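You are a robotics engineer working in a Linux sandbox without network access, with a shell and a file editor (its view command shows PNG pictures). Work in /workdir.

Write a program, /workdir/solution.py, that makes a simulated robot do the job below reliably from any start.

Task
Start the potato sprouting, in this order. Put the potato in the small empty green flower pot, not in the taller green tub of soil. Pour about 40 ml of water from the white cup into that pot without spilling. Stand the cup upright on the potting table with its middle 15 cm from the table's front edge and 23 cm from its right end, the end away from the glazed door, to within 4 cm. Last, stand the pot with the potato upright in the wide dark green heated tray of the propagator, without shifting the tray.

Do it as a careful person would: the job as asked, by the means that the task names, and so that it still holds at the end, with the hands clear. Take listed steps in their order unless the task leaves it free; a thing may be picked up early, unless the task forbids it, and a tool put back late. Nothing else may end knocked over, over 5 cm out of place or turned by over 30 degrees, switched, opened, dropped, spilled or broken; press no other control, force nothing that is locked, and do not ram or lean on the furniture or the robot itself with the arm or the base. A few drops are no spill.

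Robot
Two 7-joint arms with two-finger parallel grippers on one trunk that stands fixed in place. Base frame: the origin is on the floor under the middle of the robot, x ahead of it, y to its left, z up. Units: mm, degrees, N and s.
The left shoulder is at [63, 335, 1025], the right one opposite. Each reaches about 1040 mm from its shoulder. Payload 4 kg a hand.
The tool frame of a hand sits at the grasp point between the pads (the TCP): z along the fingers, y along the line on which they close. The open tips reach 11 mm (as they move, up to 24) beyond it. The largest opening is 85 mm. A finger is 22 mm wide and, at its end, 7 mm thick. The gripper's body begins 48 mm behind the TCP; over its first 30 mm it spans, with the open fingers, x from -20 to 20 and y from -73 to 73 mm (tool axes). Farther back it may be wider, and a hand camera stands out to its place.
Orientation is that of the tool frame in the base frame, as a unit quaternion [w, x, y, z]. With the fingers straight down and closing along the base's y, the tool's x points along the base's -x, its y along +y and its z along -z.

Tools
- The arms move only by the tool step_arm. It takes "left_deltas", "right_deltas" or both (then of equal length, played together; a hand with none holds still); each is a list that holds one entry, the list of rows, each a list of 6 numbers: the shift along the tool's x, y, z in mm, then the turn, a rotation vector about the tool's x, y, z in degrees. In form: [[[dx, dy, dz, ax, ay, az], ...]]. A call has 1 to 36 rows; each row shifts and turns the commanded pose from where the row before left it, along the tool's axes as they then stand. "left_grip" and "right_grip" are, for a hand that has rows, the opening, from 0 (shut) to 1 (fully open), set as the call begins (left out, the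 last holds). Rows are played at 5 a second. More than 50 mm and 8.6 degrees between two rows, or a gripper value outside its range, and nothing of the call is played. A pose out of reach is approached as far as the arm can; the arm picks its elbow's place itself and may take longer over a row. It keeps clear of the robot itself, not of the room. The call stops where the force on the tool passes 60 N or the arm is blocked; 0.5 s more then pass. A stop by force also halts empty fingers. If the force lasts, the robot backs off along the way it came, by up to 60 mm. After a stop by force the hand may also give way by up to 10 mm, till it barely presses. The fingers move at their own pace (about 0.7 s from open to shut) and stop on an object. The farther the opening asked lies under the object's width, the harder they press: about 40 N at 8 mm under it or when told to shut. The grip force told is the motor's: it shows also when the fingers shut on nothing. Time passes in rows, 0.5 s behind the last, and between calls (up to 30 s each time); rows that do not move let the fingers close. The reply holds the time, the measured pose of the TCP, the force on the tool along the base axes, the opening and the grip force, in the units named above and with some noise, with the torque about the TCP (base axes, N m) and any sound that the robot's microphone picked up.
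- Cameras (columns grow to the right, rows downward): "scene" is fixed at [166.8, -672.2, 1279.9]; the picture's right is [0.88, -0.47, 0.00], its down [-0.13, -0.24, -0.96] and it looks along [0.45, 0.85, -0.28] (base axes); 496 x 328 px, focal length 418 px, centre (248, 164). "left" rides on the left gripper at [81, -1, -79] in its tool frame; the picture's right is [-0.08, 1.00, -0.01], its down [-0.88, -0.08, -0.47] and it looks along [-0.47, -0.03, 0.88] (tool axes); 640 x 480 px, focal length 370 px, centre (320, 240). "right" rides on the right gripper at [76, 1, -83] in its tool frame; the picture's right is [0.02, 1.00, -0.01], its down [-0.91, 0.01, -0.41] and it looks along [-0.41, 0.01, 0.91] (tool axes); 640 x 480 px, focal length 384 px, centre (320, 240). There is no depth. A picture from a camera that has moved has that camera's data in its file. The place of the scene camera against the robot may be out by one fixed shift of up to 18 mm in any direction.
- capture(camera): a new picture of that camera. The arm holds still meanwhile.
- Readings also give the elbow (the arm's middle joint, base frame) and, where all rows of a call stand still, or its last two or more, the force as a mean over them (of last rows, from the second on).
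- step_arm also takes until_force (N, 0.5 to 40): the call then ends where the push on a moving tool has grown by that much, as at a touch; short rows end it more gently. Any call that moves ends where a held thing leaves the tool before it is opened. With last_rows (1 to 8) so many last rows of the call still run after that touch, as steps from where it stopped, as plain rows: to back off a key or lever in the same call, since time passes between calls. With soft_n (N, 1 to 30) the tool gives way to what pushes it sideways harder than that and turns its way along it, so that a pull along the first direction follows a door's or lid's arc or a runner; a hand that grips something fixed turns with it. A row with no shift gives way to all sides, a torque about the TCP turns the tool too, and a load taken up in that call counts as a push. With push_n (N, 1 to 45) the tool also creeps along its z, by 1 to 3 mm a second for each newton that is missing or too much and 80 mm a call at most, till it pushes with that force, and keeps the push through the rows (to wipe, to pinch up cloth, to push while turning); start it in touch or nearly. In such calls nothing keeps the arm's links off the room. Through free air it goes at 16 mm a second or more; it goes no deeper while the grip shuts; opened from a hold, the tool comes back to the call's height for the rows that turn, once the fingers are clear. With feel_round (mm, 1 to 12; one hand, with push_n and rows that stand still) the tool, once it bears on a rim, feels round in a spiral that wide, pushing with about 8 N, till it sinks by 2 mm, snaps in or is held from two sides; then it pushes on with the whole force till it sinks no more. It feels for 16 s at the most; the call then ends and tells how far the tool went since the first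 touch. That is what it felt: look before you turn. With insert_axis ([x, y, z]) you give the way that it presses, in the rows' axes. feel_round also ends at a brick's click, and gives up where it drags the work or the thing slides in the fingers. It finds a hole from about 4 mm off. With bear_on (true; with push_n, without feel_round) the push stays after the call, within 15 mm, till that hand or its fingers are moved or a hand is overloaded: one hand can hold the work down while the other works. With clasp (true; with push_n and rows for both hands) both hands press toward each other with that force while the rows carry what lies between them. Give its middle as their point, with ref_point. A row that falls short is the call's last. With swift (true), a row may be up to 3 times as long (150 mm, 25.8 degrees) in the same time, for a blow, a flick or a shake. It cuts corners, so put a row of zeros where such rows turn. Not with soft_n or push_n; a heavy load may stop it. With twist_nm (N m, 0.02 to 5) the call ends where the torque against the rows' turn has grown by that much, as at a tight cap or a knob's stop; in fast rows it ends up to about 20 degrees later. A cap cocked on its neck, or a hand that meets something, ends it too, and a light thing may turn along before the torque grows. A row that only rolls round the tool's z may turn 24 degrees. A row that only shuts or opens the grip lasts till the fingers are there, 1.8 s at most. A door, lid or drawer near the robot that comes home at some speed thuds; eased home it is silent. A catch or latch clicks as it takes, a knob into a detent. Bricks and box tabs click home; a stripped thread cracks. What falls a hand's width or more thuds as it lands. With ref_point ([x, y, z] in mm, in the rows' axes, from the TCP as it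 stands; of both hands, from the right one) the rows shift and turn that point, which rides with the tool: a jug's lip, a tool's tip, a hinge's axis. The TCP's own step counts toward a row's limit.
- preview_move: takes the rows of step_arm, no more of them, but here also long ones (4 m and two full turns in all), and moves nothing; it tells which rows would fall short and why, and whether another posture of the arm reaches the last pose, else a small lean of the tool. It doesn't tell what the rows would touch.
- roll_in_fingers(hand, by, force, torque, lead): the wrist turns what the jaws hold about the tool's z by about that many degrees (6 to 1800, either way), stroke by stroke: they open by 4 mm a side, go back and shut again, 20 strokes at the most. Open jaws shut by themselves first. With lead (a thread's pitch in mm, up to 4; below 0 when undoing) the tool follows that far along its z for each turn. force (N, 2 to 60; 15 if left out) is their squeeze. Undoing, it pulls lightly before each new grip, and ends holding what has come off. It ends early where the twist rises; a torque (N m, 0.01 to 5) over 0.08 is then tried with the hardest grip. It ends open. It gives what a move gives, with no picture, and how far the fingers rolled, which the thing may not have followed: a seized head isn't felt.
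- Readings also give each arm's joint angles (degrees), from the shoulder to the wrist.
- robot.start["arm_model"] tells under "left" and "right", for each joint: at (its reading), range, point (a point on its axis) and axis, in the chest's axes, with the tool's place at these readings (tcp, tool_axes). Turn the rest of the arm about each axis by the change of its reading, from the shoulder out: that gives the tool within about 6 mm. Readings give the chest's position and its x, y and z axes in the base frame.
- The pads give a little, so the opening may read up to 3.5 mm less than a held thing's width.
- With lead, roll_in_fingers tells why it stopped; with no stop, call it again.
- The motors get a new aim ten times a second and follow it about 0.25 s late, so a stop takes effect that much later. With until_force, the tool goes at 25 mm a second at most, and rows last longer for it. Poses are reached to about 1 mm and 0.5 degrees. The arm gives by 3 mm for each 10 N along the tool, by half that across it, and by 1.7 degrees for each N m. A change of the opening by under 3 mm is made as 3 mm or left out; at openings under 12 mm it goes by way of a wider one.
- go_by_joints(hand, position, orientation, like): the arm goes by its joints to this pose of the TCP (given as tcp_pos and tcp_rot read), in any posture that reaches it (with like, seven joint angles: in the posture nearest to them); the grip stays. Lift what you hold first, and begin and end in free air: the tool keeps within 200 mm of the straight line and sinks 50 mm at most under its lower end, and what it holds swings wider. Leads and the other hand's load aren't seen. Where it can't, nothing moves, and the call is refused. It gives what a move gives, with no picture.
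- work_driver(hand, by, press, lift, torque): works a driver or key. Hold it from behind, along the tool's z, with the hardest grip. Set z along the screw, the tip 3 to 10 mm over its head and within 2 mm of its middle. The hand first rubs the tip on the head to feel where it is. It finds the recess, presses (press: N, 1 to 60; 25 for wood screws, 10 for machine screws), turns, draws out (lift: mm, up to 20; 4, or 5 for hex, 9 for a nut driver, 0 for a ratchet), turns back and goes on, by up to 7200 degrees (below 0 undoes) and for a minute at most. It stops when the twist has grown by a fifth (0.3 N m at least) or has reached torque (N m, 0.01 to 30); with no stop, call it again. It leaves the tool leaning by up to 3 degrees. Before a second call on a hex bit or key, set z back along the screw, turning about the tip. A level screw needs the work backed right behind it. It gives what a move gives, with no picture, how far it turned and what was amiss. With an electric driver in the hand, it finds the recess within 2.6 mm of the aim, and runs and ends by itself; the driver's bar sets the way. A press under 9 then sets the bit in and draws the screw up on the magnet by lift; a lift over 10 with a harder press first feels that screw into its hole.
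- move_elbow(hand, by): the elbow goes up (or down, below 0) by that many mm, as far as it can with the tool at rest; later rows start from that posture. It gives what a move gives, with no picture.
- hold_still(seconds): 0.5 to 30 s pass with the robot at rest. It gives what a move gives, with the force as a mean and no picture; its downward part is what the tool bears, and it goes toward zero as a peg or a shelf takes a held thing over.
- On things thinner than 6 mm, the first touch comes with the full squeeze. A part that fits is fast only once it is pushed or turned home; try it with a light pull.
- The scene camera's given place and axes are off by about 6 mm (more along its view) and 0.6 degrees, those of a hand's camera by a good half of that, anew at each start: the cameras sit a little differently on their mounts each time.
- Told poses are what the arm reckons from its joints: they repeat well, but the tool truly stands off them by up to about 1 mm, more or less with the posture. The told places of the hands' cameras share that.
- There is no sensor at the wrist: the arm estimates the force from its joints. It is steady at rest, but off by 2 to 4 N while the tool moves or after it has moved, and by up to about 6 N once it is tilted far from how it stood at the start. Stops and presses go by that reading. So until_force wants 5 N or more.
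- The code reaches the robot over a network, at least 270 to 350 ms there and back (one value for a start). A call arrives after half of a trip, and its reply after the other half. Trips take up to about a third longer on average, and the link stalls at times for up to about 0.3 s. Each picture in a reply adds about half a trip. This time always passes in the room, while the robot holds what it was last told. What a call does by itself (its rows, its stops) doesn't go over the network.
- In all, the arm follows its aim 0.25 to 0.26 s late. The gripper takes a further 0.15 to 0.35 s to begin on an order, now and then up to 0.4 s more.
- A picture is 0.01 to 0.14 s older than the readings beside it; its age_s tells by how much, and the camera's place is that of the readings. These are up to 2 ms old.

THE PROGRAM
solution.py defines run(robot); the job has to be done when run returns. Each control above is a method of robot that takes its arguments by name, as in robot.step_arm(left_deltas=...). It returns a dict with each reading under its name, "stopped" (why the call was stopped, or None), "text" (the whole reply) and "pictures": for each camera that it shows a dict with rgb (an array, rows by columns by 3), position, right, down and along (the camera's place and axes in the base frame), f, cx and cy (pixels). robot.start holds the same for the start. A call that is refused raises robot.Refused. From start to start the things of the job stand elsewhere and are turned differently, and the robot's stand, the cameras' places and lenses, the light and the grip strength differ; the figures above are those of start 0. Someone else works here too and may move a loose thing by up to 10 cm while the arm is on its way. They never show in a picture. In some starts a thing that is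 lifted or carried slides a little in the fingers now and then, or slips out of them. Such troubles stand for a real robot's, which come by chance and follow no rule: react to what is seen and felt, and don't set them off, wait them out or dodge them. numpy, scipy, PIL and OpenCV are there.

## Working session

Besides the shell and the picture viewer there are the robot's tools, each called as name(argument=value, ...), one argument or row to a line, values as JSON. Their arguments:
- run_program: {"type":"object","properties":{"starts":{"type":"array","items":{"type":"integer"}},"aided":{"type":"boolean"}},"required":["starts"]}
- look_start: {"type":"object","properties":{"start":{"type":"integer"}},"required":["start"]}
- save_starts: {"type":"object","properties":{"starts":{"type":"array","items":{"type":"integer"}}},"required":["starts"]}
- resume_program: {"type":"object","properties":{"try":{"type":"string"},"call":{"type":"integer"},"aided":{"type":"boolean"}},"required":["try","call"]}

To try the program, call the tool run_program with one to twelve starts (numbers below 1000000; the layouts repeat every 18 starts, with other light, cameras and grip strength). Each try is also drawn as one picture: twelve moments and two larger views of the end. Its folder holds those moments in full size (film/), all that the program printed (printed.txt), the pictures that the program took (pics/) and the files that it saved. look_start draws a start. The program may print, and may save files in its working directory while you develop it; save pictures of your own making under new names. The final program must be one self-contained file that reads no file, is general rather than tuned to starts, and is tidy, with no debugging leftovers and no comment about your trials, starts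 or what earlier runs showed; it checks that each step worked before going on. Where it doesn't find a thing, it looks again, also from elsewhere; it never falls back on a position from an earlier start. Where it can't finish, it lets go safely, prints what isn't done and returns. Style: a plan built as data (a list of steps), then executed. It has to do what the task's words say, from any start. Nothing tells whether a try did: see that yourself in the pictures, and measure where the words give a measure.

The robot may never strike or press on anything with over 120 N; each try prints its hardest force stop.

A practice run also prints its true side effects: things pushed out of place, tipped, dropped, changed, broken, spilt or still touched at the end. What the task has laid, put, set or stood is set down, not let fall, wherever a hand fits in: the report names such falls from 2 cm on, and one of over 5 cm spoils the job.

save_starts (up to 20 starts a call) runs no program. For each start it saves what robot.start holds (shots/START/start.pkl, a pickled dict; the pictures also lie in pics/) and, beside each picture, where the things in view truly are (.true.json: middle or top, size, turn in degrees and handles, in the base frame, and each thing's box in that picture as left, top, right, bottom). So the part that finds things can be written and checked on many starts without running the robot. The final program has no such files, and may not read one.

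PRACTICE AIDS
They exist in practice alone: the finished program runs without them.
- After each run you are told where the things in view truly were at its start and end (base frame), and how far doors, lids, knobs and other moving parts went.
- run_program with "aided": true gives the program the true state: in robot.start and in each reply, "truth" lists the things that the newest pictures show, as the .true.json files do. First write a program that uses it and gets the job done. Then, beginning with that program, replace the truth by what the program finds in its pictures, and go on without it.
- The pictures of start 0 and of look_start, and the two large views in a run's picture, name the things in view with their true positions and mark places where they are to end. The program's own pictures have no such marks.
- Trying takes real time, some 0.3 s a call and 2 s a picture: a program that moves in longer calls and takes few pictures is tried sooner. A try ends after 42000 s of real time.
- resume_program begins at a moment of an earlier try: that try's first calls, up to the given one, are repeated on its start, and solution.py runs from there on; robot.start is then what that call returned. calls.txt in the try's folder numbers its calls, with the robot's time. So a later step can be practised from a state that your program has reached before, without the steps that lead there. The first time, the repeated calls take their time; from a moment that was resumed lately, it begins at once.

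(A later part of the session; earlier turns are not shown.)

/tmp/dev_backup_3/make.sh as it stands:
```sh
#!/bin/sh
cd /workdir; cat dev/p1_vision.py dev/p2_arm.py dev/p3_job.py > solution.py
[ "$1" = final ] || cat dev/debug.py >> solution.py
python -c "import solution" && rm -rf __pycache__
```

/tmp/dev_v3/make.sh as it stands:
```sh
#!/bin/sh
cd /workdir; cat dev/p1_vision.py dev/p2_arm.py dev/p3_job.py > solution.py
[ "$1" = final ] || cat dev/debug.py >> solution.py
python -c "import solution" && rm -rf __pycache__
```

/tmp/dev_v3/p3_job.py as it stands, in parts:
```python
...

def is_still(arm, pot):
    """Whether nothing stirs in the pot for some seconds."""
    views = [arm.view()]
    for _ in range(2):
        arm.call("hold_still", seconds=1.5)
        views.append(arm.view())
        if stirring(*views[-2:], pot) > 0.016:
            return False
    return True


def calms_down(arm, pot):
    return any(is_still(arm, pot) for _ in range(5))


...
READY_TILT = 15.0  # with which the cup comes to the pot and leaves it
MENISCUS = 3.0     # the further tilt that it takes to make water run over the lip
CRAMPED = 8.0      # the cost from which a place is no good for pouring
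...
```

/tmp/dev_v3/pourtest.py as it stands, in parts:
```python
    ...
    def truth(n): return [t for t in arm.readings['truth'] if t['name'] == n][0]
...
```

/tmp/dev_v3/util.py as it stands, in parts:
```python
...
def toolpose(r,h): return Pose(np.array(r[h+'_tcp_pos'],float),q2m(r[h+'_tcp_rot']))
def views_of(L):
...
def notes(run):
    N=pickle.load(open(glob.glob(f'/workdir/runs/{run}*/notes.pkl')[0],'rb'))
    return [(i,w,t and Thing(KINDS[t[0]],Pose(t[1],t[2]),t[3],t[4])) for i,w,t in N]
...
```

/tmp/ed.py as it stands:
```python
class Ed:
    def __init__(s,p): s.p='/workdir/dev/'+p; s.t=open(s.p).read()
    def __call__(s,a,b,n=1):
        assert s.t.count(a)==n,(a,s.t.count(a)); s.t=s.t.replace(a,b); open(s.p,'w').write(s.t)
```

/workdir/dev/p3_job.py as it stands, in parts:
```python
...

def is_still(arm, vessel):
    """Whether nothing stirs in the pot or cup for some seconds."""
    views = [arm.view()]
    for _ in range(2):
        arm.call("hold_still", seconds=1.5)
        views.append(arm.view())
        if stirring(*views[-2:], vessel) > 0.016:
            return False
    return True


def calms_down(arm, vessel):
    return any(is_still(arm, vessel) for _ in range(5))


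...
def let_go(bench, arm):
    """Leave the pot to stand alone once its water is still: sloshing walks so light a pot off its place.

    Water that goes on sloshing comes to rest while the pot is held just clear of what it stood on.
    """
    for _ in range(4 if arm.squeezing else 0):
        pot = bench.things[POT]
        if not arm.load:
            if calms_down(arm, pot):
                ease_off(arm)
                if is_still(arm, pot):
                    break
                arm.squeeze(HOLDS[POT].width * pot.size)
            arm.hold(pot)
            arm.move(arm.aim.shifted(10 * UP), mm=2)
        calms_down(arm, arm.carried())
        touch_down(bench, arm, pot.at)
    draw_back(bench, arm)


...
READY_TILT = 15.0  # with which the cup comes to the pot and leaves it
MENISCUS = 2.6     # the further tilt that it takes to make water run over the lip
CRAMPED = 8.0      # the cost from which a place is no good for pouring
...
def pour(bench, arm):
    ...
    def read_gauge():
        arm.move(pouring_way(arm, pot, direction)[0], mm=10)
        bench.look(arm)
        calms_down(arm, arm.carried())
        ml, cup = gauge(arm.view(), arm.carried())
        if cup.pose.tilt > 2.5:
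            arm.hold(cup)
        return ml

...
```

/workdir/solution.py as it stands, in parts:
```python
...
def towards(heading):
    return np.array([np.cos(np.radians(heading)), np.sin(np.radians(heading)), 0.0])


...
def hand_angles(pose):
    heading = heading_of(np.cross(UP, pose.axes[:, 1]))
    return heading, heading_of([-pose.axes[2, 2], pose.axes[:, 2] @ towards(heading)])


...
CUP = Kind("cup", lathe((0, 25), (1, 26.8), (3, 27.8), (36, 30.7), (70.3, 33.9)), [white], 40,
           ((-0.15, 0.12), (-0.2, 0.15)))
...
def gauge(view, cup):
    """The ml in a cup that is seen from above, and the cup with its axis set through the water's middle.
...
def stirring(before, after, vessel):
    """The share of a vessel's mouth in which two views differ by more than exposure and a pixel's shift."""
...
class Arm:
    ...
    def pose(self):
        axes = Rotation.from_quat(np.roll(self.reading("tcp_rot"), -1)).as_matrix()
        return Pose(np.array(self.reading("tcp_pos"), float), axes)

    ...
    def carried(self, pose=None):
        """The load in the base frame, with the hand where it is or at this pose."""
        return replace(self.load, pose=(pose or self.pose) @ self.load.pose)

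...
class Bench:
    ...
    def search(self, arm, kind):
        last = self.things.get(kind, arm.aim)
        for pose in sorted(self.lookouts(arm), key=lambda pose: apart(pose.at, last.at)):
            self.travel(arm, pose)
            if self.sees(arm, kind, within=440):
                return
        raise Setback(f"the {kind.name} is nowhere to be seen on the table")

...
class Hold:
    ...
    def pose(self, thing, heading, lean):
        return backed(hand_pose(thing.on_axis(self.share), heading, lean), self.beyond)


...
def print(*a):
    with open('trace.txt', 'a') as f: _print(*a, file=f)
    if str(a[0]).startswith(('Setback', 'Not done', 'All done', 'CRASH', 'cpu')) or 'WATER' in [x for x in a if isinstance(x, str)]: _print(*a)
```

View /tmp/m.png

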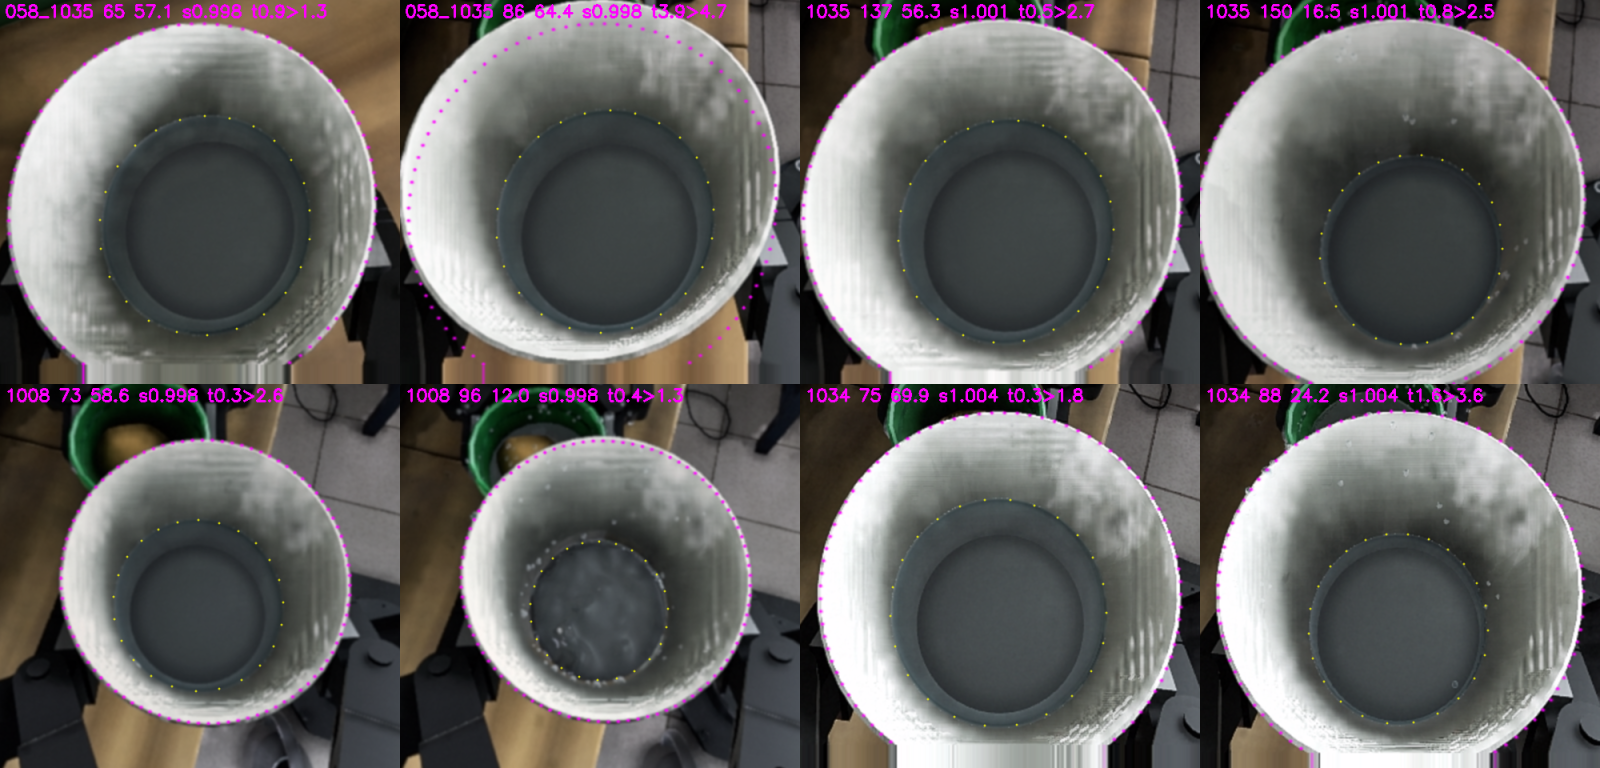

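```bash
cd /workdir && python - <<'E'
import sys,re; sys.path.insert(0,'/workdir/dev')
from util import *
rows=[]
for d in sorted(sum([glob.glob(f'runs/{a}*') for a in ('034','035','038','050','051','067')],[])):
    run=d[5:]; N=[(i,t) for i,w,t in notes(run) if w=='water']
    if len(N)<2: continue
    L=pickle.load(open(d+'/log.pkl','rb')); V={v.i:v for v in views_of(L)}; R={}
    for t,r in L[:N[0][0]+1]: R.update(r)
    ahead=towards(hand_angles(toolpose(R,'right'))[0]-102)
    src=open(d+'/solution.py').read(); men=float(re.search(r'MENISCUS = ([\d.]+)',src)[1])
    (m0,c0),(m1,c1)=[gauge(V[i],t) for i,t in N[:2]]
    al=lambda c,t:np.degrees((c.pose.axes[:,2]-t.pose.axes[:,2])@ahead)
    applied=c0.pose.tilt>2.5 and 'cup.pose.tilt > 2.5' in src
    T=[V[i].truth.get('degreaser cup',{}).get('tilt') for i,_ in N[:2]]
    late=[(i,t) for i,w,t in notes(run) if w=='load' and t.kind is CUP and i>N[-1][0]]
    ls=[round(gauge(V[i],t)[0],1) for i,t in late]
    print(run,'men',men,'fill %.1f left %.1f'%(m0,m1),ls if len(N)==2 else '','poured %.1f'%(m0-m1),'tilt %.1f %.1f'%(c0.pose.tilt,c1.pose.tilt),T,'along %.1f %.1f'%(al(c0,N[0][1]),al(c1,N[1][1])),'applied' if applied else '')
    rows.append((m0-m1,0 if applied else al(c0,N[0][1]),men-3,m0-62))
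A=np.array(rows); X=np.c_[np.ones(len(A)),A[:,1:]]; c=np.linalg.lstsq(X,A[:,0],rcond=None)[0]; print(c,A[:,0].std(),(A[:,0]-X@c).std())
E
```

```text
034_start5 men 3.0 fill 64.2 left 26.8 [np.float64(26.8), np.float64(28.0)] poured 37.4 tilt 1.2 0.8 [0, 1] along 0.9 -0.9 
034_start8 men 3.0 fill 55.2 left 18.9 [np.float64(13.0), np.float64(18.9)] poured 36.3 tilt 0.9 1.2 [0, 1] along -0.5 0.5 
034_start9 men 3.0 fill 50.2 left 6.3 [np.float64(6.6), np.float64(10.4)] poured 44.0 tilt 1.5 1.2 [0, 1] along -0.8 1.0 
035_start10 men 3.0 fill 62.0 left 23.2 [np.float64(25.3), np.float64(24.6)] poured 38.8 tilt 0.3 0.4 [0, 0] along -0.5 -0.1 
035_start11 men 3.0 fill 64.4 left 22.8 [np.float64(23.2), np.float64(24.0)] poured 41.5 tilt 2.5 1.9 [2, 2] along 1.0 1.2 
035_start12 men 3.0 fill 59.9 left 14.9 [np.float64(20.3), np.float64(22.8)] poured 45.0 tilt 0.3 0.8 [0, 2] along -0.1 1.3 
035_start13 men 3.0 fill 74.0 left 34.1 [np.float64(34.1), np.float64(33.7)] poured 39.9 tilt 0.4 0.2 [0, 0] along -0.2 -0.1 
035_start14 men 3.0 fill 74.7 left 32.3 [np.float64(35.1), np.float64(35.3)] poured 42.4 tilt 1.0 0.3 [0, 0] along -1.2 -0.5 
035_start15 men 3.0 fill 60.0 left 19.5 [np.float64(23.3), np.float64(23.3)] poured 40.5 tilt 0.9 1.3 [1, 0] along -0.9 0.5 
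035_start16 men 3.0 fill 70.0 left 29.8 [np.float64(32.2), np.float64(31.8)] poured 40.2 tilt 1.1 0.6 [0, 0] along -0.9 -0.0 
035_start17 men 3.0 fill 53.1 left 14.6 [np.float64(12.4), np.float64(16.1)] poured 38.5 tilt 2.7 1.1 [2, 1] along 1.0 1.0 applied
038_start15 men 3.0 fill 60.9 left 23.9 [np.float64(25.9), np.float64(26.1)] poured 37.0 tilt 0.5 1.4 [0, 0] along 0.0 1.2 
038_start18 men 3.0 fill 67.8 left 25.8 [np.float64(25.2), np.float64(26.8)] poured 42.0 tilt 1.9 1.5 [1, 3] along -0.3 0.3 
038_start19 men 3.0 fill 60.7 left 25.0 [np.float64(24.5), np.float64(24.6)] poured 35.7 tilt 1.1 1.1 [0, 0] along 0.1 0.2 
038_start20 men 3.0 fill 71.4 left 33.6 [np.float64(33.8), np.float64(33.0)] poured 37.8 tilt 1.7 1.3 [0, 0] along 1.1 1.0 
038_start21 men 3.0 fill 65.3 left 25.4 [np.float64(27.5), np.float64(27.5)] poured 39.9 tilt 0.2 0.1 [0, 0] along -0.0 0.1 
038_start24 men 3.0 fill 58.9 left 18.9 [np.float64(13.3), np.float64(20.8)] poured 40.0 tilt 0.5 0.4 [0, 1] along -0.3 -0.0 
038_start25 men 3.0 fill 70.8 left 33.9 [np.float64(35.1), np.float64(35.9)] poured 36.9 tilt 2.4 1.9 [0, 0] along -0.2 0.5 
050_start1001 men 3.0 fill 57.9 left 20.4 [np.float64(19.7), np.float64(20.2)] poured 37.5 tilt 1.6 1.0 [None, None] along 1.1 1.0 
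050_start1008 men 3.0 fill 56.4 left 11.6 [np.float64(12.3), np.float64(19.1)] poured 44.8 tilt 0.6 0.5 [None, None] along -0.6 0.3 
050_start1010 men 3.0 fill 55.8 left 16.2 [np.float64(11.9), np.float64(17.9)] poured 39.6 tilt 0.6 0.5 [None, None] along -0.6 -0.1 
050_start1013 men 3.0 fill 72.7 left 34.1 [np.float64(34.3), np.float64(35.6)] poured 38.6 tilt 1.2 1.4 [None, None] along 0.8 1.3 
051_start1010 men 3.0 fill 56.5 left 16.8 [np.float64(17.0), np.float64(18.5)] poured 39.7 tilt 0.9 1.0 [None, None] along -0.8 -0.5 
051_start1013 men 3.0 fill 71.5 left 32.2 [np.float64(31.3), np.float64(32.6)] poured 39.3 tilt 0.4 0.8 [None, None] along -0.3 0.5 
051_start1018 men 3.0 fill 55.5 left 17.4 [np.float64(14.2), np.float64(18.7)] poured 38.1 tilt 1.1 1.0 [None, None] along -0.6 -0.5 
051_start1019 men 3.0 fill 61.5 left 23.4 [np.float64(22.8), np.float64(23.2)] poured 38.1 tilt 0.7 0.1 [None, None] along -0.7 0.1 
051_start1020 men 3.0 fill 66.4 left 26.9 [np.float64(26.9), np.float64(26.9)] poured 39.5 tilt 0.4 0.1 [None, None] along 0.2 0.3 
067_start1008 men 2.6 fill 58.6 left 12.0 [np.float64(13.1), np.float64(18.6)] poured 46.7 tilt 2.6 1.3 [3, 1] along 0.3 0.9 applied
067_start1013 men 2.6 fill 70.7 left 31.2 [np.float64(32.0), np.float64(31.8)] poured 39.5 tilt 0.5 0.7 [0, 0] along 0.4 0.8 
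067_start1034 men 2.6 fill 69.9 left 24.2 [np.float64(23.6), np.float64(23.6)] poured 45.7 tilt 1.8 3.6 [3, 4] along 0.3 0.1 
067_start1035 men 2.6 fill 56.3 left 16.5 [np.float64(13.2), np.float64(17.8)] poured 39.8 tilt 2.7 2.5 [3, 2] along 0.5 1.2 applied
067_start1036 men 2.6 fill 54.2 left 17.3 [np.float64(17.3), np.float64(17.1)] poured 36.9 tilt 1.4 2.8 [0, 3] along 0.1 1.2 
067_start316 men 2.6 fill 57.2 left 22.4  poured 34.8 tilt 0.6 1.7 [0, 1] along -0.3 0.8 
[39.37 -1.19 -3.38  0.05] 2.8743409464828953 2.762097995257247
```

```bash
cd /workdir && python - <<'E'
import sys; sys.path.insert(0,'/tmp')
from ed import Ed
rep=Ed('p3_job.py')
rep("MENISCUS = 2.6 ","MENISCUS = 3.0 ")
rep('''        calms_down(arm, arm.carried())
        ml, cup = gauge''','''        ml, cup = gauge''')
rep('''def is_still(arm, vessel):
    """Whether nothing stirs in the pot or cup for some seconds."""''','''def is_still(arm, pot):
    """Whether nothing stirs in the pot for some seconds."""''')
rep("if stirring(*views[-2:], vessel) > 0.016","if stirring(*views[-2:], pot) > 0.016")
rep('''def calms_down(arm, vessel):
    return any(is_still(arm, vessel) for''','''def calms_down(arm, pot):
    return any(is_still(arm, pot) for''')
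E
sh dev/make.sh final && awk 'length>120' solution.py; cp solution.py /tmp/solution_v4.py; diff /tmp/solution_v3.py solution.py | grep '^>'
```

```text
> def stands_out(view, thing, hue_slack=0.0):
>     if not all(low - hue_slack < hue < high + hue_slack for hue, (low, high) in zip(hues, thing.kind.hue)):
>     as_expected = expected and apart(thing.at, expected.at) < 8
>     least_match, least_score, hue_slack = (0.55, 0.65, 0.15) if as_expected else (0.65, 0.86, 0.0)
>     contrast = stands_out(view, thing, hue_slack) / thing.kind.contrast
>     """How to grip a kind of thing: at which share of its height, how far beyond the TCP, and the best leans."""
> HOLDS = {POTATO: Hold(0.5, 16, 51, (27, 15, 40, -15, 0), opening=74),
>         cost = max(map(arm.strain, way)) + 0.3 * hold.leans.index(lean)
>         if kind is not CUP:   # the full squeeze would press the tapered cup upward
>             arm.grip(arm.opening - 14)
> def in_mouth(arm, pot, heading):
>     """The upright hand's pose that has the potato in the pot's mouth and the fingertips level with the rim."""
>     hand = hand_pose(np.zeros(3), heading, 0)
>     potato, tips = hand.outer(arm.load.on_axis(0.5)), hand.outer(hand_points(arm.opening))[:, 2].min()
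>     return hand.shifted(pot.on_axis(1) - [potato[0], potato[1], tips])
>     for heading in range(-120, 91, 15):
>         pose = in_mouth(arm, pot, heading)
>         room = bench.clearance(arm, way, ignoring=[POT])
>         options.append((arm.strain(pose) + (arm.bearing(pose)[1] / 90) ** 2 + crowding(room), way))
>     """Lower the potato as far as the fingers fit into the pot, and slacken them until it slides out.
> 
>     Having been gripped at a lean, it now slopes, and so does not jam halfway down.
>     """
>     pose = in_mouth(arm, pot, hand_angles(arm.aim)[0])
>     arm.move(pose.shifted(30 * UP), pose.shifted(20 * UP), mm=8)
>     arm.play([pose.shifted(-14 * UP)], 1.2, 2.0, until_force=6)
>     if arm.aim.at[2] > pose.at[2] + 3 or not bench.still_there(bench.look(arm), pot):
>         arm.move(pose.shifted(50 * UP), mm=5)
>         raise Setback("the potato is not in the pot's mouth")
>     bench.things[POTATO], arm.load, width = replace(arm.load, pose=pot.pose), None, arm.opening
>     for wider in (0.7, 2.5, 5, 8):
>         arm.grip(width + wider)
>         arm.grip(width - 8)
>         if not arm.squeezing:
>             break
>         arm.move(arm.aim.shifted(UP))
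>     arm.move(pose.shifted(60 * UP), mm=10)
> ATTEMPTS = 6
```

run_program(
  starts=[1045,1046,1047,1048,1049,1050,1051,1052,1053,1054,1055,1056],
)

```text
start 1045: the program ran to its end; ended at 311 s after 173 calls; force stops 0; side effects: none; picture: runs/068_start1045/film.png
truly, at the start (base frame, mm): potato middle [514.0, 216.0, 924.0], turned 77.0 degrees; nursery pot middle [460.0, 93.0, 936.0], turned 21.0 degrees; degreaser cup middle [505.0, -65.0, 936.0], turned -55.0 degrees; potting table top top [474.0, 53.0, 900.0], turned -86.0 degrees; propagator tray top [713.0, 68.0, 904.0], turned -86.0 degrees; grow light switch middle [678.0, -65.0, 1243.0], turned to -14.0 degrees (shut -14.0, open 14.0); propagator heat dial middle [585.0, 160.0, 926.0], turned to 0.0 degrees (shut 0.0, open 180.0); clay pot middle [489.0, 442.0, 954.0], turned -75.0 degrees; heated propagator middle [723.0, 68.0, 1078.0], turned -86.0 degrees
truly, at the end (base frame, mm): nursery pot middle [711.0, 67.0, 940.0], turned 0.0 degrees; degreaser cup middle [547.0, -211.0, 936.0], turned -99.0 degrees; potting table top top [474.0, 53.0, 900.0], turned -86.0 degrees; propagator tray top [713.0, 68.0, 904.0], turned -86.0 degrees; clay pot middle [489.0, 442.0, 954.0], turned -75.0 degrees; tub of potting soil middle [705.0, 446.0, 961.0], turned -60.0 degrees; propagator heat dial middle [585.0, 160.0, 926.0], turned to 0.0 degrees (shut 0.0, open 180.0); grow light switch middle [678.0, -65.0, 1243.0], turned to -14.0 degrees (shut -14.0, open 14.0); garden rag middle [737.0, -307.0, 902.0], its own corners [[644.0, -271.0, 901.0], [645.0, -272.0, 903.0], [822.0, -264.0, 903.0], [823.0, -262.0, 901.0]], 57% lying open; chervil drawer middle [856.0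, -622.0, 1246.0], slid to 0.0 (shut 0.0, open 115.0); cress drawer middle [856.0, -622.0, 1174.0], slid to 0.0 (shut 0.0, open 115.0)
truly, parts that move: grow light switch turns from -14 (shut) to 14 (open) degrees: -14 at the start, -14 to -14 on the way, -14 at the end; propagator heat dial turns from 0 (shut) to 180 (open) degrees: 0 at the start, 0 to 0 on the way, 0 at the end; chervil drawer slides from 0 (shut) to 115 (open) mm: 0 at the start, 0 to 0 on the way, 0 at the end; cress drawer slides from 0 (shut) to 115 (open) mm: 0 at the start, 0 to 0 on the way, 0 at the end
Done: find the table's front right corner
Done: measure the table's height
Done: find the things on the table
Done: put the potato in the pot
Done: bring the cup to the pot
Done: steady the pot
Poured: 37 ml, by the level in the cup.
Done: pour the water into the pot
Done: let go of the pot
Done: stand the cup at its place
Done: stand the pot in the tray
Done: see that the cup is still at its place

start 1046: the program ran to its end; ended at 259 s after 150 calls; force stops 0; side effects: none; picture: runs/068_start1046/film.png
truly, at the start (base frame, mm): potato middle [487.0, 165.0, 917.0], turned -169.0 degrees; nursery pot middle [477.0, 78.0, 929.0], turned -88.0 degrees; degreaser cup middle [499.0, -80.0, 928.0], turned 32.0 degrees; potting table top top [478.0, 48.0, 893.0], turned -88.0 degrees; propagator tray top [718.0, 54.0, 897.0], turned -88.0 degrees; propagator heat dial middle [593.0, 151.0, 919.0], turned to 0.0 degrees (shut 0.0, open 180.0); clay pot middle [508.0, 436.0, 947.0], turned -47.0 degrees; heated propagator middle [728.0, 55.0, 1071.0], turned -88.0 degrees
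truly, at the end (base frame, mm): potato middle [718.0, 58.0, 928.0], turned 96.0 degrees; nursery pot middle [717.0, 59.0, 933.0], turned -124.0 degrees; degreaser cup middle [541.0, -218.0, 928.0], turned 6.0 degrees; potting table top top [478.0, 48.0, 893.0], turned -88.0 degrees; propagator tray top [718.0, 54.0, 897.0], turned -88.0 degrees; clay pot middle [508.0, 436.0, 947.0], turned -47.0 degrees; key safe door middle [797.0, 433.0, 1296.0], turned to 0.0 degrees (shut 0.0, open 110.0); tub of potting soil middle [719.0, 431.0, 953.0], turned -29.0 degrees; propagator heat dial middle [593.0, 151.0, 919.0], turned to 0.0 degrees (shut 0.0, open 180.0); garden rag middle [728.0, -321.0, 895.0], its own corners [[637.0, -282.0, 894.0], [637.0, -283.0, 896.0], [815.0, -282.0, 896.0], [816.0, -280.0, 894.0]], 57% lying open
truly, parts that move: propagator heat dial turns from 0 (shut) to 180 (open) degrees: 0 at the start, 0 to 0 on the way, 0 at the end; key safe door turns from 0 (shut) to 110 (open) degrees: 0 at the start, 0 to 0 on the way, 0 at the end
Done: find the table's front right corner
Done: measure the table's height
Done: find the things on the table
Done: put the potato in the pot
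Done: bring the cup to the pot
Done: steady the pot
Poured: 48 ml, by the level in the cup.
Done: pour the water into the pot
Done: let go of the pot
Done: stand the cup at its place
Done: stand the pot in the tray
Done: see that the cup is still at its place

start 1047: the program ran to its end; ended at 296 s after 180 calls; force stops 0; side effects: none; picture: runs/068_start1047/film.png
truly, at the start (base frame, mm): potato middle [594.0, 256.0, 923.0], turned 26.0 degrees; nursery pot middle [528.0, 70.0, 936.0], turned -92.0 degrees; degreaser cup middle [523.0, -89.0, 935.0], turned -160.0 degrees; potting table top top [527.0, 40.0, 900.0], turned -92.0 degrees; propagator tray top [767.0, 32.0, 904.0], turned -92.0 degrees; clay pot middle [569.0, 412.0, 954.0], turned -117.0 degrees
truly, at the end (base frame, mm): nursery pot middle [764.0, 33.0, 940.0], turned -111.0 degrees; degreaser cup middle [575.0, -233.0, 935.0], turned 162.0 degrees; potting table top top [527.0, 40.0, 900.0], turned -92.0 degrees; propagator tray top [767.0, 32.0, 904.0], turned -92.0 degrees; clay pot middle [569.0, 412.0, 954.0], turned -117.0 degrees; key safe door middle [868.0, 406.0, 1303.0], turned to 0.0 degrees (shut 0.0, open 110.0); garden rag middle [755.0, -343.0, 901.0], its own corners [[667.0, -299.0, 901.0], [667.0, -300.0, 902.0], [845.0, -309.0, 902.0], [845.0, -307.0, 901.0]], 57% lying open; tub of potting soil middle [811.0, 409.0, 960.0], turned -149.0 degrees; propagator heat dial middle [648.0, 136.0, 926.0], turned to 0.0 degrees (shut 0.0, open 180.0); second code wheel middle [859.0, 410.0, 1430.0], turned to 0.0 degrees (shut 0.0, open 240.0); third code wheel middle [857.0, 358.0, 1430.0], turned to 0.0 degrees (shut 0.0, open 240.0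); first code wheel middle [861.0, 462.0, 1430.0], turned to 0.0 degrees (shut 0.0, open 240.0)
truly, parts that move: propagator heat dial turns from 0 (shut) to 180 (open) degrees: 0 at the start, 0 to 0 on the way, 0 at the end; key safe door turns from 0 (shut) to 110 (open) degrees: 0 at the start, 0 to 0 on the way, 0 at the end; second code wheel turns from 0 (shut) to 240 (open) degrees: 0 at the start, 0 to 0 on the way, 0 at the end; third code wheel turns from 0 (shut) to 240 (open) degrees: 0 at the start, 0 to 0 on the way, 0 at the end; first code wheel turns from 0 (shut) to 240 (open) degrees: 0 at the start, 0 to 0 on the way, 0 at the end
Done: find the table's front right corner
Done: measure the table's height
Done: find the things on the table
Done: put the potato in the pot
Done: bring the cup to the pot
Done: steady the pot
Poured: 40 ml, by the level in the cup.
Done: pour the water into the pot
Done: let go of the pot
Done: stand the cup at its place
Done: stand the pot in the tray
Done: see that the cup is still at its place

start 1048: the program ran to its end; ended at 300 s after 180 calls; force stops 0; side effects: none; picture: runs/068_start1048/film.png
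truly, at the start (base frame, mm): potato middle [514.0, 247.0, 928.0], turned -114.0 degrees; nursery pot middle [506.0, 30.0, 940.0], turned 141.0 degrees; degreaser cup middle [515.0, -138.0, 940.0], turned -93.0 degrees; potting table top top [521.0, -18.0, 904.0], turned -93.0 degrees; propagator tray top [761.0, -31.0, 908.0], turned -93.0 degrees; grow light switch middle [710.0, -159.0, 1247.0], turned to -14.0 degrees (shut -14.0, open 14.0); clay pot middle [577.0, 353.0, 958.0], turned -125.0 degrees; propagator heat dial middle [645.0, 75.0, 930.0], turned to 0.0 degrees (shut 0.0, open 180.0)
truly, at the end (base frame, mm): potato middle [760.0, -24.0, 940.0], turned 97.0 degrees; nursery pot middle [760.0, -27.0, 944.0], turned 94.0 degrees; degreaser cup middle [564.0, -287.0, 940.0], turned -122.0 degrees; potting table top top [521.0, -18.0, 904.0], turned -93.0 degrees; propagator tray top [761.0, -31.0, 908.0], turned -93.0 degrees; clay pot middle [577.0, 353.0, 958.0], turned -125.0 degrees; grow light switch middle [710.0, -159.0, 1247.0], turned to -14.0 degrees (shut -14.0, open 14.0); key safe door middle [871.0, 340.0, 1307.0], turned to 0.0 degrees (shut 0.0, open 110.0); garden rag middle [740.0, -406.0, 906.0], its own corners [[653.0, -360.0, 905.0], [653.0, -361.0, 907.0], [830.0, -374.0, 907.0], [831.0, -372.0, 905.0]], 57% lying open; tub of potting soil middle [798.0, 350.0, 964.0], turned -111.0 degrees
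truly, parts that move: grow light switch turns from -14 (shut) to 14 (open) degrees: -14 at the start, -14 to -14 on the way, -14 at the end; propagator heat dial turns from 0 (shut) to 180 (open) degrees: 0 at the start, 0 to 0 on the way, 0 at the end; key safe door turns from 0 (shut) to 110 (open) degrees: 0 at the start, 0 to 0 on the way, 0 at the end
Done: find the table's front right corner
Done: measure the table's height
Done: find the things on the table
Done: put the potato in the pot
Done: bring the cup to the pot
Done: steady the pot
Poured: 42 ml, by the level in the cup.
Done: pour the water into the pot
Done: let go of the pot
Done: stand the cup at its place
Done: stand the pot in the tray
Done: see that the cup is still at its place

start 1049: the program ran to its end; ended at 276 s after 150 calls; force stops 0; side effects: none; picture: runs/068_start1049/film.png
truly, at the start (base frame, mm): potato middle [432.0, 265.0, 927.0], turned 0.0 degrees; nursery pot middle [497.0, 87.0, 939.0], turned 154.0 degrees; degreaser cup middle [494.0, -44.0, 938.0], turned -88.0 degrees; potting table top top [489.0, 76.0, 903.0], turned -88.0 degrees; propagator tray top [729.0, 85.0, 907.0], turned -88.0 degrees; grow light switch middle [691.0, -47.0, 1245.0], turned to -14.0 degrees (shut -14.0, open 14.0); propagator heat dial middle [604.0, 180.0, 929.0], turned to 0.0 degrees (shut 0.0, open 180.0); clay pot middle [514.0, 446.0, 957.0], turned -146.0 degrees
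truly, at the end (base frame, mm): nursery pot middle [730.0, 80.0, 943.0], turned 138.0 degrees; degreaser cup middle [561.0, -188.0, 938.0], turned -133.0 degrees; potting table top top [489.0, 76.0, 903.0], turned -88.0 degrees; propagator tray top [729.0, 85.0, 907.0], turned -88.0 degrees; clay pot middle [514.0, 446.0, 957.0], turned -146.0 degrees; tub of potting soil middle [730.0, 469.0, 963.0], turned -91.0 degrees; propagator heat dial middle [604.0, 180.0, 929.0], turned to 0.0 degrees (shut 0.0, open 180.0); garden rag middle [743.0, -290.0, 905.0], its own corners [[652.0, -253.0, 904.0], [653.0, -254.0, 906.0], [830.0, -250.0, 906.0], [831.0, -248.0, 904.0]], 57% lying open; heated propagator middle [739.0, 85.0, 1081.0], turned -88.0 degrees
truly, parts that move: grow light switch turns from -14 (shut) to 14 (open) degrees: -14 at the start, -14 to -14 on the way, -14 at the end; propagator heat dial turns from 0 (shut) to 180 (open) degrees: 0 at the start, 0 to 0 on the way, 0 at the end; key safe door turns from 0 (shut) to 110 (open) degrees: 0 at the start, 0 to 0 on the way, 0 at the end
Done: find the table's front right corner
Done: measure the table's height
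Done: find the things on the table
Done: put the potato in the pot
Done: bring the cup to the pot
Done: steady the pot
Poured: 44 ml, by the level in the cup.
Done: pour the water into the pot
Done: let go of the pot
Done: stand the cup at its place
Done: stand the pot in the tray
Done: see that the cup is still at its place

start 1050: the program ran to its end; ended at 281 s after 158 calls; force stops 0; side effects: none; picture: runs/068_start1050/film.png
truly, at the start (base frame, mm): potato middle [462.0, 211.0, 914.0], turned 121.0 degrees; nursery pot middle [495.0, 40.0, 926.0], turned -94.0 degrees; degreaser cup middle [475.0, -100.0, 926.0], turned -7.0 degrees; potting table top top [494.0, 10.0, 890.0], turned -94.0 degrees; propagator tray top [733.0, -5.0, 894.0], turned -94.0 degrees; grow light switch middle [682.0, -132.0, 1233.0], turned to -14.0 degrees (shut -14.0, open 14.0); propagator heat dial middle [618.0, 103.0, 916.0], turned to 0.0 degrees (shut 0.0, open 180.0); clay pot middle [538.0, 395.0, 944.0], turned -108.0 degrees
truly, at the end (base frame, mm): potato middle [725.0, -4.0, 927.0], turned 72.0 degrees; nursery pot middle [727.0, -3.0, 930.0], turned -146.0 degrees; degreaser cup middle [537.0, -264.0, 926.0], turned -43.0 degrees; potting table top top [494.0, 10.0, 890.0], turned -94.0 degrees; propagator tray top [733.0, -5.0, 894.0], turned -94.0 degrees; clay pot middle [538.0, 395.0, 944.0], turned -108.0 degrees; grow light switch middle [682.0, -132.0, 1233.0], turned to -14.0 degrees (shut -14.0, open 14.0); garden rag middle [709.0, -379.0, 892.0], its own corners [[622.0, -333.0, 891.0], [623.0, -334.0, 893.0], [800.0, -348.0, 893.0], [801.0, -346.0, 891.0]], 57% lying open; tub of potting soil middle [770.0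, 368.0, 950.0], turned -142.0 degrees; chervil drawer middle [789.0, -707.0, 1236.0], slid to 0.0 (shut 0.0, open 115.0); heated propagator plug middle [883.0, -315.0, 1070.0], turned -94.0 degrees; cress drawer middle [789.0, -707.0, 1164.0], slid to 0.0 (shut 0.0, open 115.0); poppy drawer middle [789.0, -707.0, 1308.0], slid to 0.0 (shut 0.0, open 115.0)
truly, parts that move: grow light switch turns from -14 (shut) to 14 (open) degrees: -14 at the start, -14 to -14 on the way, -14 at the end; propagator heat dial turns from 0 (shut) to 180 (open) degrees: 0 at the start, 0 to 0 on the way, 0 at the end; chervil drawer slides from 0 (shut) to 115 (open) mm: 0 at the start, 0 to 0 on the way, 0 at the end; cress drawer slides from 0 (shut) to 115 (open) mm: 0 at the start, 0 to 0 on the way, 0 at the end; poppy drawer slides from 0 (shut) to 115 (open) mm: 0 at the start, 0 to 0 on the way, 0 at the end
Done: find the table's front right corner
Done: measure the table's height
Done: find the things on the table
Done: put the potato in the pot
Done: bring the cup to the pot
Done: steady the pot
Poured: 41 ml, by the level in the cup.
Done: pour the water into the pot
Done: let go of the pot
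Done: stand the cup at its place
Done: stand the pot in the tray
Done: see that the cup is still at its place

start 1051: the program ran to its end; ended at 294 s after 164 calls; force stops 0; side effects: none; picture: runs/068_start1051/film.png
truly, at the start (base frame, mm): potato middle [443.0, 206.0, 924.0], turned -25.0 degrees; nursery pot middle [449.0, 77.0, 937.0], turned -94.0 degrees; degreaser cup middle [425.0, -69.0, 936.0], turned 129.0 degrees; potting table top top [446.0, 47.0, 901.0], turned -94.0 degrees; propagator tray top [686.0, 29.0, 905.0], turned -94.0 degrees; grow light switch middle [632.0, -97.0, 1243.0], turned to -14.0 degrees (shut -14.0, open 14.0); propagator heat dial middle [572.0, 138.0, 927.0], turned to 0.0 degrees (shut 0.0, open 180.0); heated propagator middle [696.0, 28.0, 1078.0], turned -94.0 degrees; clay pot middle [494.0, 421.0, 955.0], turned -81.0 degrees
truly, at the end (base frame, mm): potato middle [685.0, 30.0, 937.0], turned -67.0 degrees; nursery pot middle [683.0, 28.0, 941.0], turned -105.0 degrees; degreaser cup middle [489.0, -227.0, 936.0], turned 101.0 degrees; potting table top top [446.0, 47.0, 901.0], turned -94.0 degrees; propagator tray top [686.0, 29.0, 905.0], turned -94.0 degrees; clay pot middle [494.0, 421.0, 955.0], turned -81.0 degrees; grow light switch middle [632.0, -97.0, 1243.0], turned to -14.0 degrees (shut -14.0, open 14.0); garden rag middle [657.0, -345.0, 902.0], its own corners [[570.0, -297.0, 902.0], [571.0, -298.0, 903.0], [747.0, -315.0, 903.0], [748.0, -313.0, 902.0]], 57% lying open; tub of potting soil middle [726.0, 408.0, 961.0], turned -89.0 degrees; heated propagator plug middle [831.0, -283.0, 1081.0], turned -94.0 degrees; propagator heat dial middle [572.0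, 138.0, 927.0], turned to 0.0 degrees (shut 0.0, open 180.0)
truly, parts that move: grow light switch turns from -14 (shut) to 14 (open) degrees: -14 at the start, -14 to -14 on the way, -14 at the end; propagator heat dial turns from 0 (shut) to 180 (open) degrees: 0 at the start, 0 to 0 on the way, 0 at the end; chervil drawer slides from 0 (shut) to 115 (open) mm: 0 at the start, 0 to 0 on the way, 0 at the end; cress drawer slides from 0 (shut) to 115 (open) mm: 0 at the start, 0 to 0 on the way, 0 at the end
Done: find the table's front right corner
Done: measure the table's height
Done: find the things on the table
Setback: the potato is not in front of the fingers.
Done: put the potato in the pot
Done: bring the cup to the pot
Done: steady the pot
Poured: 41 ml, by the level in the cup.
Done: pour the water into the pot
Done: let go of the pot
Done: stand the cup at its place
Done: stand the pot in the tray
Done: see that the cup is still at its place

start 1052: the program ran to its end; ended at 291 s after 155 calls; force stops 0; side effects: none; picture: runs/068_start1052/film.png
truly, at the start (base frame, mm): potato middle [375.0, 259.0, 914.0], turned 101.0 degrees; nursery pot middle [419.0, 107.0, 926.0], turned 138.0 degrees; degreaser cup middle [461.0, -68.0, 926.0], turned 59.0 degrees; potting table top top [431.0, 68.0, 891.0], turned -87.0 degrees; propagator tray top [671.0, 78.0, 894.0], turned -87.0 degrees; grow light switch middle [633.0, -53.0, 1233.0], turned to -14.0 degrees (shut -14.0, open 14.0); propagator heat dial middle [545.0, 173.0, 916.0], turned to 0.0 degrees (shut 0.0, open 180.0); clay pot middle [450.0, 438.0, 944.0], turned -93.0 degrees; heated propagator middle [681.0, 79.0, 1068.0], turned -87.0 degrees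; key safe door middle [744.0, 459.0, 1293.0], turned to 0.0 degrees (shut 0.0, open 110.0); tub of potting soil middle [672.0, 471.0, 951.0], turned -128.0 degrees
truly, at the end (base frame, mm): nursery pot middle [671.0, 78.0, 930.0], turned 136.0 degrees; degreaser cup middle [502.0, -198.0, 926.0], turned 29.0 degrees; potting table top top [431.0, 68.0, 891.0], turned -87.0 degrees; propagator tray top [671.0, 78.0, 894.0], turned -87.0 degrees; clay pot middle [450.0, 438.0, 944.0], turned -93.0 degrees; key safe door middle [744.0, 459.0, 1293.0], turned to 0.0 degrees (shut 0.0, open 110.0); tub of potting soil middle [672.0, 471.0, 951.0], turned -128.0 degrees; propagator heat dial middle [545.0, 173.0, 916.0], turned to 0.0 degrees (shut 0.0, open 180.0); grow light switch middle [633.0, -53.0, 1233.0], turned to -14.0 degrees (shut -14.0, open 14.0); garden rag middle [687.0, -297.0, 892.0], its own corners [[596.0, -259.0, 891.0], [596.0, -260.0, 893.0], [774.0, -256.0, 893.0], [774.0, -254.0, 891.0]], 57% lying open; heated propagator middle [681.0, 79.0, 1068.0], turned -87.0 degrees
truly, parts that move: grow light switch turns from -14 (shut) to 14 (open) degrees: -14 at the start, -14 to -14 on the way, -14 at the end; propagator heat dial turns from 0 (shut) to 180 (open) degrees: 0 at the start, 0 to 0 on the way, 0 at the end; key safe door turns from 0 (shut) to 110 (open) degrees: 0 at the start, 0 to 0 on the way, 0 at the end
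Done: find the table's front right corner
Done: measure the table's height
Done: find the things on the table
Done: put the potato in the pot
Done: bring the cup to the pot
Done: steady the pot
Poured: 40 ml, by the level in the cup.
Done: pour the water into the pot
Done: let go of the pot
Done: stand the cup at its place
Done: stand the pot in the tray
Done: see that the cup is still at its place

start 1053: the program ran to its end; ended at 262 s after 146 calls; force stops 0; side effects: none; picture: runs/068_start1053/film.png
truly, at the start (base frame, mm): potato middle [489.0, 250.0, 920.0], turned -111.0 degrees; nursery pot middle [512.0, 35.0, 932.0], turned 41.0 degrees; degreaser cup middle [496.0, -144.0, 931.0], turned 49.0 degrees; potting table top top [499.0, -9.0, 896.0], turned -96.0 degrees; propagator tray top [737.0, -34.0, 900.0], turned -96.0 degrees; grow light switch middle [681.0, -158.0, 1238.0], turned to -14.0 degrees (shut -14.0, open 14.0); propagator heat dial middle [627.0, 79.0, 922.0], turned to 0.0 degrees (shut 0.0, open 180.0); clay pot middle [573.0, 375.0, 950.0], turned -126.0 degrees; heated propagator middle [747.0, -35.0, 1074.0], turned -96.0 degrees
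truly, at the end (base frame, mm): nursery pot middle [737.0, -30.0, 936.0], turned 24.0 degrees; degreaser cup middle [530.0, -285.0, 931.0], turned 19.0 degrees; potting table top top [499.0, -9.0, 896.0], turned -96.0 degrees; propagator tray top [737.0, -34.0, 900.0], turned -96.0 degrees; clay pot middle [573.0, 375.0, 950.0], turned -126.0 degrees; garden rag middle [698.0, -407.0, 898.0], its own corners [[613.0, -356.0, 897.0], [614.0, -358.0, 899.0], [790.0, -379.0, 899.0], [791.0, -377.0, 897.0]], 57% lying open; key safe door middle [865.0, 332.0, 1299.0], turned to 0.0 degrees (shut 0.0, open 110.0); tub of potting soil middle [806.0, 331.0, 956.0], turned -118.0 degrees
truly, parts that move: grow light switch turns from -14 (shut) to 14 (open) degrees: -14 at the start, -14 to -14 on the way, -14 at the end; propagator heat dial turns from 0 (shut) to 180 (open) degrees: 0 at the start, 0 to 0 on the way, 0 at the end; key safe door turns from 0 (shut) to 110 (open) degrees: 0 at the start, 0 to 0 on the way, 0 at the end
Done: find the table's front right corner
Done: measure the table's height
Done: find the things on the table
Done: put the potato in the pot
Done: bring the cup to the pot
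Done: steady the pot
Poured: 40 ml, by the level in the cup.
Done: pour the water into the pot
Done: let go of the pot
Done: stand the cup at its place
Done: stand the pot in the tray
Done: see that the cup is still at its place

start 1054: the program ran to its end; ended at 285 s after 161 calls; force stops 0; side effects: none; picture: runs/068_start1054/film.png
truly, at the start (base frame, mm): potato middle [517.0, 204.0, 922.0], turned 165.0 degrees; nursery pot middle [480.0, 94.0, 935.0], turned -86.0 degrees; degreaser cup middle [519.0, -45.0, 934.0], turned -109.0 degrees; potting table top top [482.0, 64.0, 899.0], turned -86.0 degrees; propagator tray top [722.0, 81.0, 903.0], turned -86.0 degrees; grow light switch middle [688.0, -52.0, 1241.0], turned to -14.0 degrees (shut -14.0, open 14.0); propagator heat dial middle [593.0, 172.0, 925.0], turned to 0.0 degrees (shut 0.0, open 180.0); clay pot middle [491.0, 435.0, 953.0], turned -67.0 degrees; heated propagator middle [732.0, 81.0, 1076.0], turned -86.0 degrees
truly, at the end (base frame, mm): nursery pot middle [722.0, 80.0, 939.0], turned -102.0 degrees; degreaser cup middle [562.0, -197.0, 934.0], turned -154.0 degrees; potting table top top [482.0, 64.0, 899.0], turned -86.0 degrees; propagator tray top [722.0, 81.0, 903.0], turned -86.0 degrees; clay pot middle [491.0, 435.0, 953.0], turned -67.0 degrees; tub of potting soil middle [726.0, 460.0, 959.0], turned -65.0 degrees; propagator heat dial middle [593.0, 172.0, 925.0], turned to 0.0 degrees (shut 0.0, open 180.0); grow light switch middle [688.0, -52.0, 1241.0], turned to -14.0 degrees (shut -14.0, open 14.0); garden rag middle [748.0, -294.0, 900.0], its own corners [[655.0, -259.0, 899.0], [656.0, -260.0, 901.0], [833.0, -251.0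, 901.0], [834.0, -249.0, 899.0]], 57% lying open; heated propagator middle [732.0, 81.0, 1076.0], turned -86.0 degrees; chervil drawer middle [869.0, -608.0, 1244.0], slid to 0.0 (shut 0.0, open 115.0); cress drawer middle [869.0, -608.0, 1172.0], slid to 0.0 (shut 0.0, open 115.0)
truly, parts that move: grow light switch turns from -14 (shut) to 14 (open) degrees: -14 at the start, -14 to -14 on the way, -14 at the end; propagator heat dial turns from 0 (shut) to 180 (open) degrees: 0 at the start, 0 to 0 on the way, 0 at the end; chervil drawer slides from 0 (shut) to 115 (open) mm: 0 at the start, 0 to 0 on the way, 0 at the end; cress drawer slides from 0 (shut) to 115 (open) mm: 0 at the start, 0 to 0 on the way, 0 at the end
Done: find the table's front right corner
Done: measure the table's height
Done: find the things on the table
Done: put the potato in the pot
Done: bring the cup to the pot
Done: steady the pot
Poured: 37 ml, by the level in the cup.
Done: pour the water into the pot
Done: let go of the pot
Done: stand the cup at its place
Done: stand the pot in the tray
Done: see that the cup is still at its place

start 1055: the program ran to its end; ended at 303 s after 171 calls; force stops 0; side effects: none; picture: runs/068_start1055/film.png
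truly, at the start (base frame, mm): potato middle [417.0, 239.0, 913.0], turned 162.0 degrees; nursery pot middle [480.0, 71.0, 926.0], turned 89.0 degrees; degreaser cup middle [496.0, -104.0, 925.0], turned -157.0 degrees; potting table top top [470.0, 36.0, 890.0], turned -92.0 degrees; propagator tray top [710.0, 26.0, 894.0], turned -92.0 degrees; grow light switch middle [661.0, -102.0, 1232.0], turned to -14.0 degrees (shut -14.0, open 14.0); propagator heat dial middle [592.0, 131.0, 916.0], turned to 0.0 degrees (shut 0.0, open 180.0); clay pot middle [508.0, 422.0, 944.0], turned -64.0 degrees; heated propagator middle [720.0, 26.0, 1067.0], turned -92.0 degrees
truly, at the end (base frame, mm): nursery pot middle [708.0, 24.0, 930.0], turned 74.0 degrees; degreaser cup middle [514.0, -239.0, 925.0], turned -173.0 degrees; potting table top top [470.0, 36.0, 890.0], turned -92.0 degrees; propagator tray top [710.0, 26.0, 894.0], turned -92.0 degrees; clay pot middle [508.0, 422.0, 944.0], turned -64.0 degrees; grow light switch middle [661.0, -102.0, 1232.0], turned to -14.0 degrees (shut -14.0, open 14.0); garden rag middle [694.0, -349.0, 891.0], its own corners [[606.0, -304.0, 891.0], [606.0, -305.0, 893.0], [783.0, -316.0, 893.0], [784.0, -314.0, 891.0]], 57% lying open; tub of potting soil middle [758.0, 400.0, 950.0], turned -67.0 degrees; chervil drawer middle [780.0, -675.0, 1235.0], slid to 0.0 (shut 0.0, open 115.0); cress drawer middle [780.0, -675.0, 1163.0], slid to 0.0 (shut 0.0, open 115.0); poppy drawer middle [780.0, -675.0, 1307.0], slid to 0.0 (shut 0.0, open 115.0); propagator heat dial middle [592.0, 131.0, 916.0], turned to 0.0 degrees (shut 0.0, open 180.0); heated propagator plug middle [866.0, -281.0, 1070.0], turned -92.0 degrees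; leek drawer middle [780.0, -675.0, 1379.0], slid to 0.0 (shut 0.0, open 115.0)
truly, parts that move: grow light switch turns from -14 (shut) to 14 (open) degrees: -14 at the start, -14 to -14 on the way, -14 at the end; propagator heat dial turns from 0 (shut) to 180 (open) degrees: 0 at the start, 0 to 0 on the way, 0 at the end; chervil drawer slides from 0 (shut) to 115 (open) mm: 0 at the start, 0 to 0 on the way, 0 at the end; cress drawer slides from 0 (shut) to 115 (open) mm: 0 at the start, 0 to 0 on the way, 0 at the end; poppy drawer slides from 0 (shut) to 115 (open) mm: 0 at the start, 0 to 0 on the way, 0 at the end; leek drawer slides from 0 (shut) to 115 (open) mm: 0 at the start, 0 to 0 on the way, 0 at the end
Done: find the table's front right corner
Done: measure the table's height
Done: find the things on the table
Done: put the potato in the pot
Done: bring the cup to the pot
Done: steady the pot
Poured: 42 ml, by the level in the cup.
Done: pour the water into the pot
Done: let go of the pot
Done: stand the cup at its place
Done: stand the pot in the tray
Done: see that the cup is still at its place

start 1056: the program ran to its end; ended at 312 s after 189 calls; force stops 0; side effects: none; picture: runs/068_start1056/film.png
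truly, at the start (base frame, mm): potato middle [514.0, 138.0, 926.0], turned -97.0 degrees; nursery pot middle [452.0, 57.0, 939.0], turned -97.0 degrees; degreaser cup middle [441.0, -94.0, 938.0], turned -133.0 degrees; potting table top top [448.0, 27.0, 903.0], turned -97.0 degrees; propagator tray top [687.0, -2.0, 907.0], turned -97.0 degrees; grow light switch middle [628.0, -126.0, 1245.0], turned to -14.0 degrees (shut -14.0, open 14.0); propagator heat dial middle [578.0, 112.0, 929.0], turned to 0.0 degrees (shut 0.0, open 180.0); heated propagator middle [697.0, -3.0, 1080.0], turned -97.0 degrees; clay pot middle [520.0, 409.0, 957.0], turned -65.0 degrees
truly, at the end (base frame, mm): potato middle [682.0, -5.0, 938.0], turned -119.0 degrees; nursery pot middle [684.0, -3.0, 943.0], turned -119.0 degrees; degreaser cup middle [474.0, -247.0, 938.0], turned 175.0 degrees; potting table top top [448.0, 27.0, 903.0], turned -97.0 degrees; propagator tray top [687.0, -2.0, 907.0], turned -97.0 degrees; clay pot middle [520.0, 409.0, 957.0], turned -65.0 degrees; grow light switch middle [628.0, -126.0, 1245.0], turned to -14.0 degrees (shut -14.0, open 14.0); garden rag middle [641.0, -375.0, 904.0], its own corners [[557.0, -323.0, 904.0], [557.0, -324.0, 905.0], [733.0, -349.0, 905.0], [734.0, -347.0, 904.0]], 57% lying open; chervil drawer middle [701.0, -706.0, 1248.0], slid to 0.0 (shut 0.0, open 115.0); heated propagator plug middle [818.0, -320.0, 1083.0], turned -97.0 degrees; cress drawer middle [701.0, -706.0, 1176.0], slid to 0.0 (shut 0.0, open 115.0); tub of potting soil middle [746.0, 370.0, 963.0], turned -94.0 degrees; propagator heat dial middle [578.0, 112.0, 929.0], turned to 0.0 degrees (shut 0.0, open 180.0)
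truly, parts that move: grow light switch turns from -14 (shut) to 14 (open) degrees: -14 at the start, -14 to -14 on the way, -14 at the end; propagator heat dial turns from 0 (shut) to 180 (open) degrees: 0 at the start, 0 to 0 on the way, 0 at the end; chervil drawer slides from 0 (shut) to 115 (open) mm: 0 at the start, 0 to 0 on the way, 0 at the end; cress drawer slides from 0 (shut) to 115 (open) mm: 0 at the start, 0 to 0 on the way, 0 at the end
Done: find the table's front right corner
Done: measure the table's height
Done: find the things on the table
Done: put the potato in the pot
Done: bring the cup to the pot
Done: steady the pot
Poured: 43 ml, by the level in the cup.
Done: pour the water into the pot
Done: let go of the pot
Done: stand the cup at its place
Done: stand the pot in the tray
Done: see that the cup is still at its place
```

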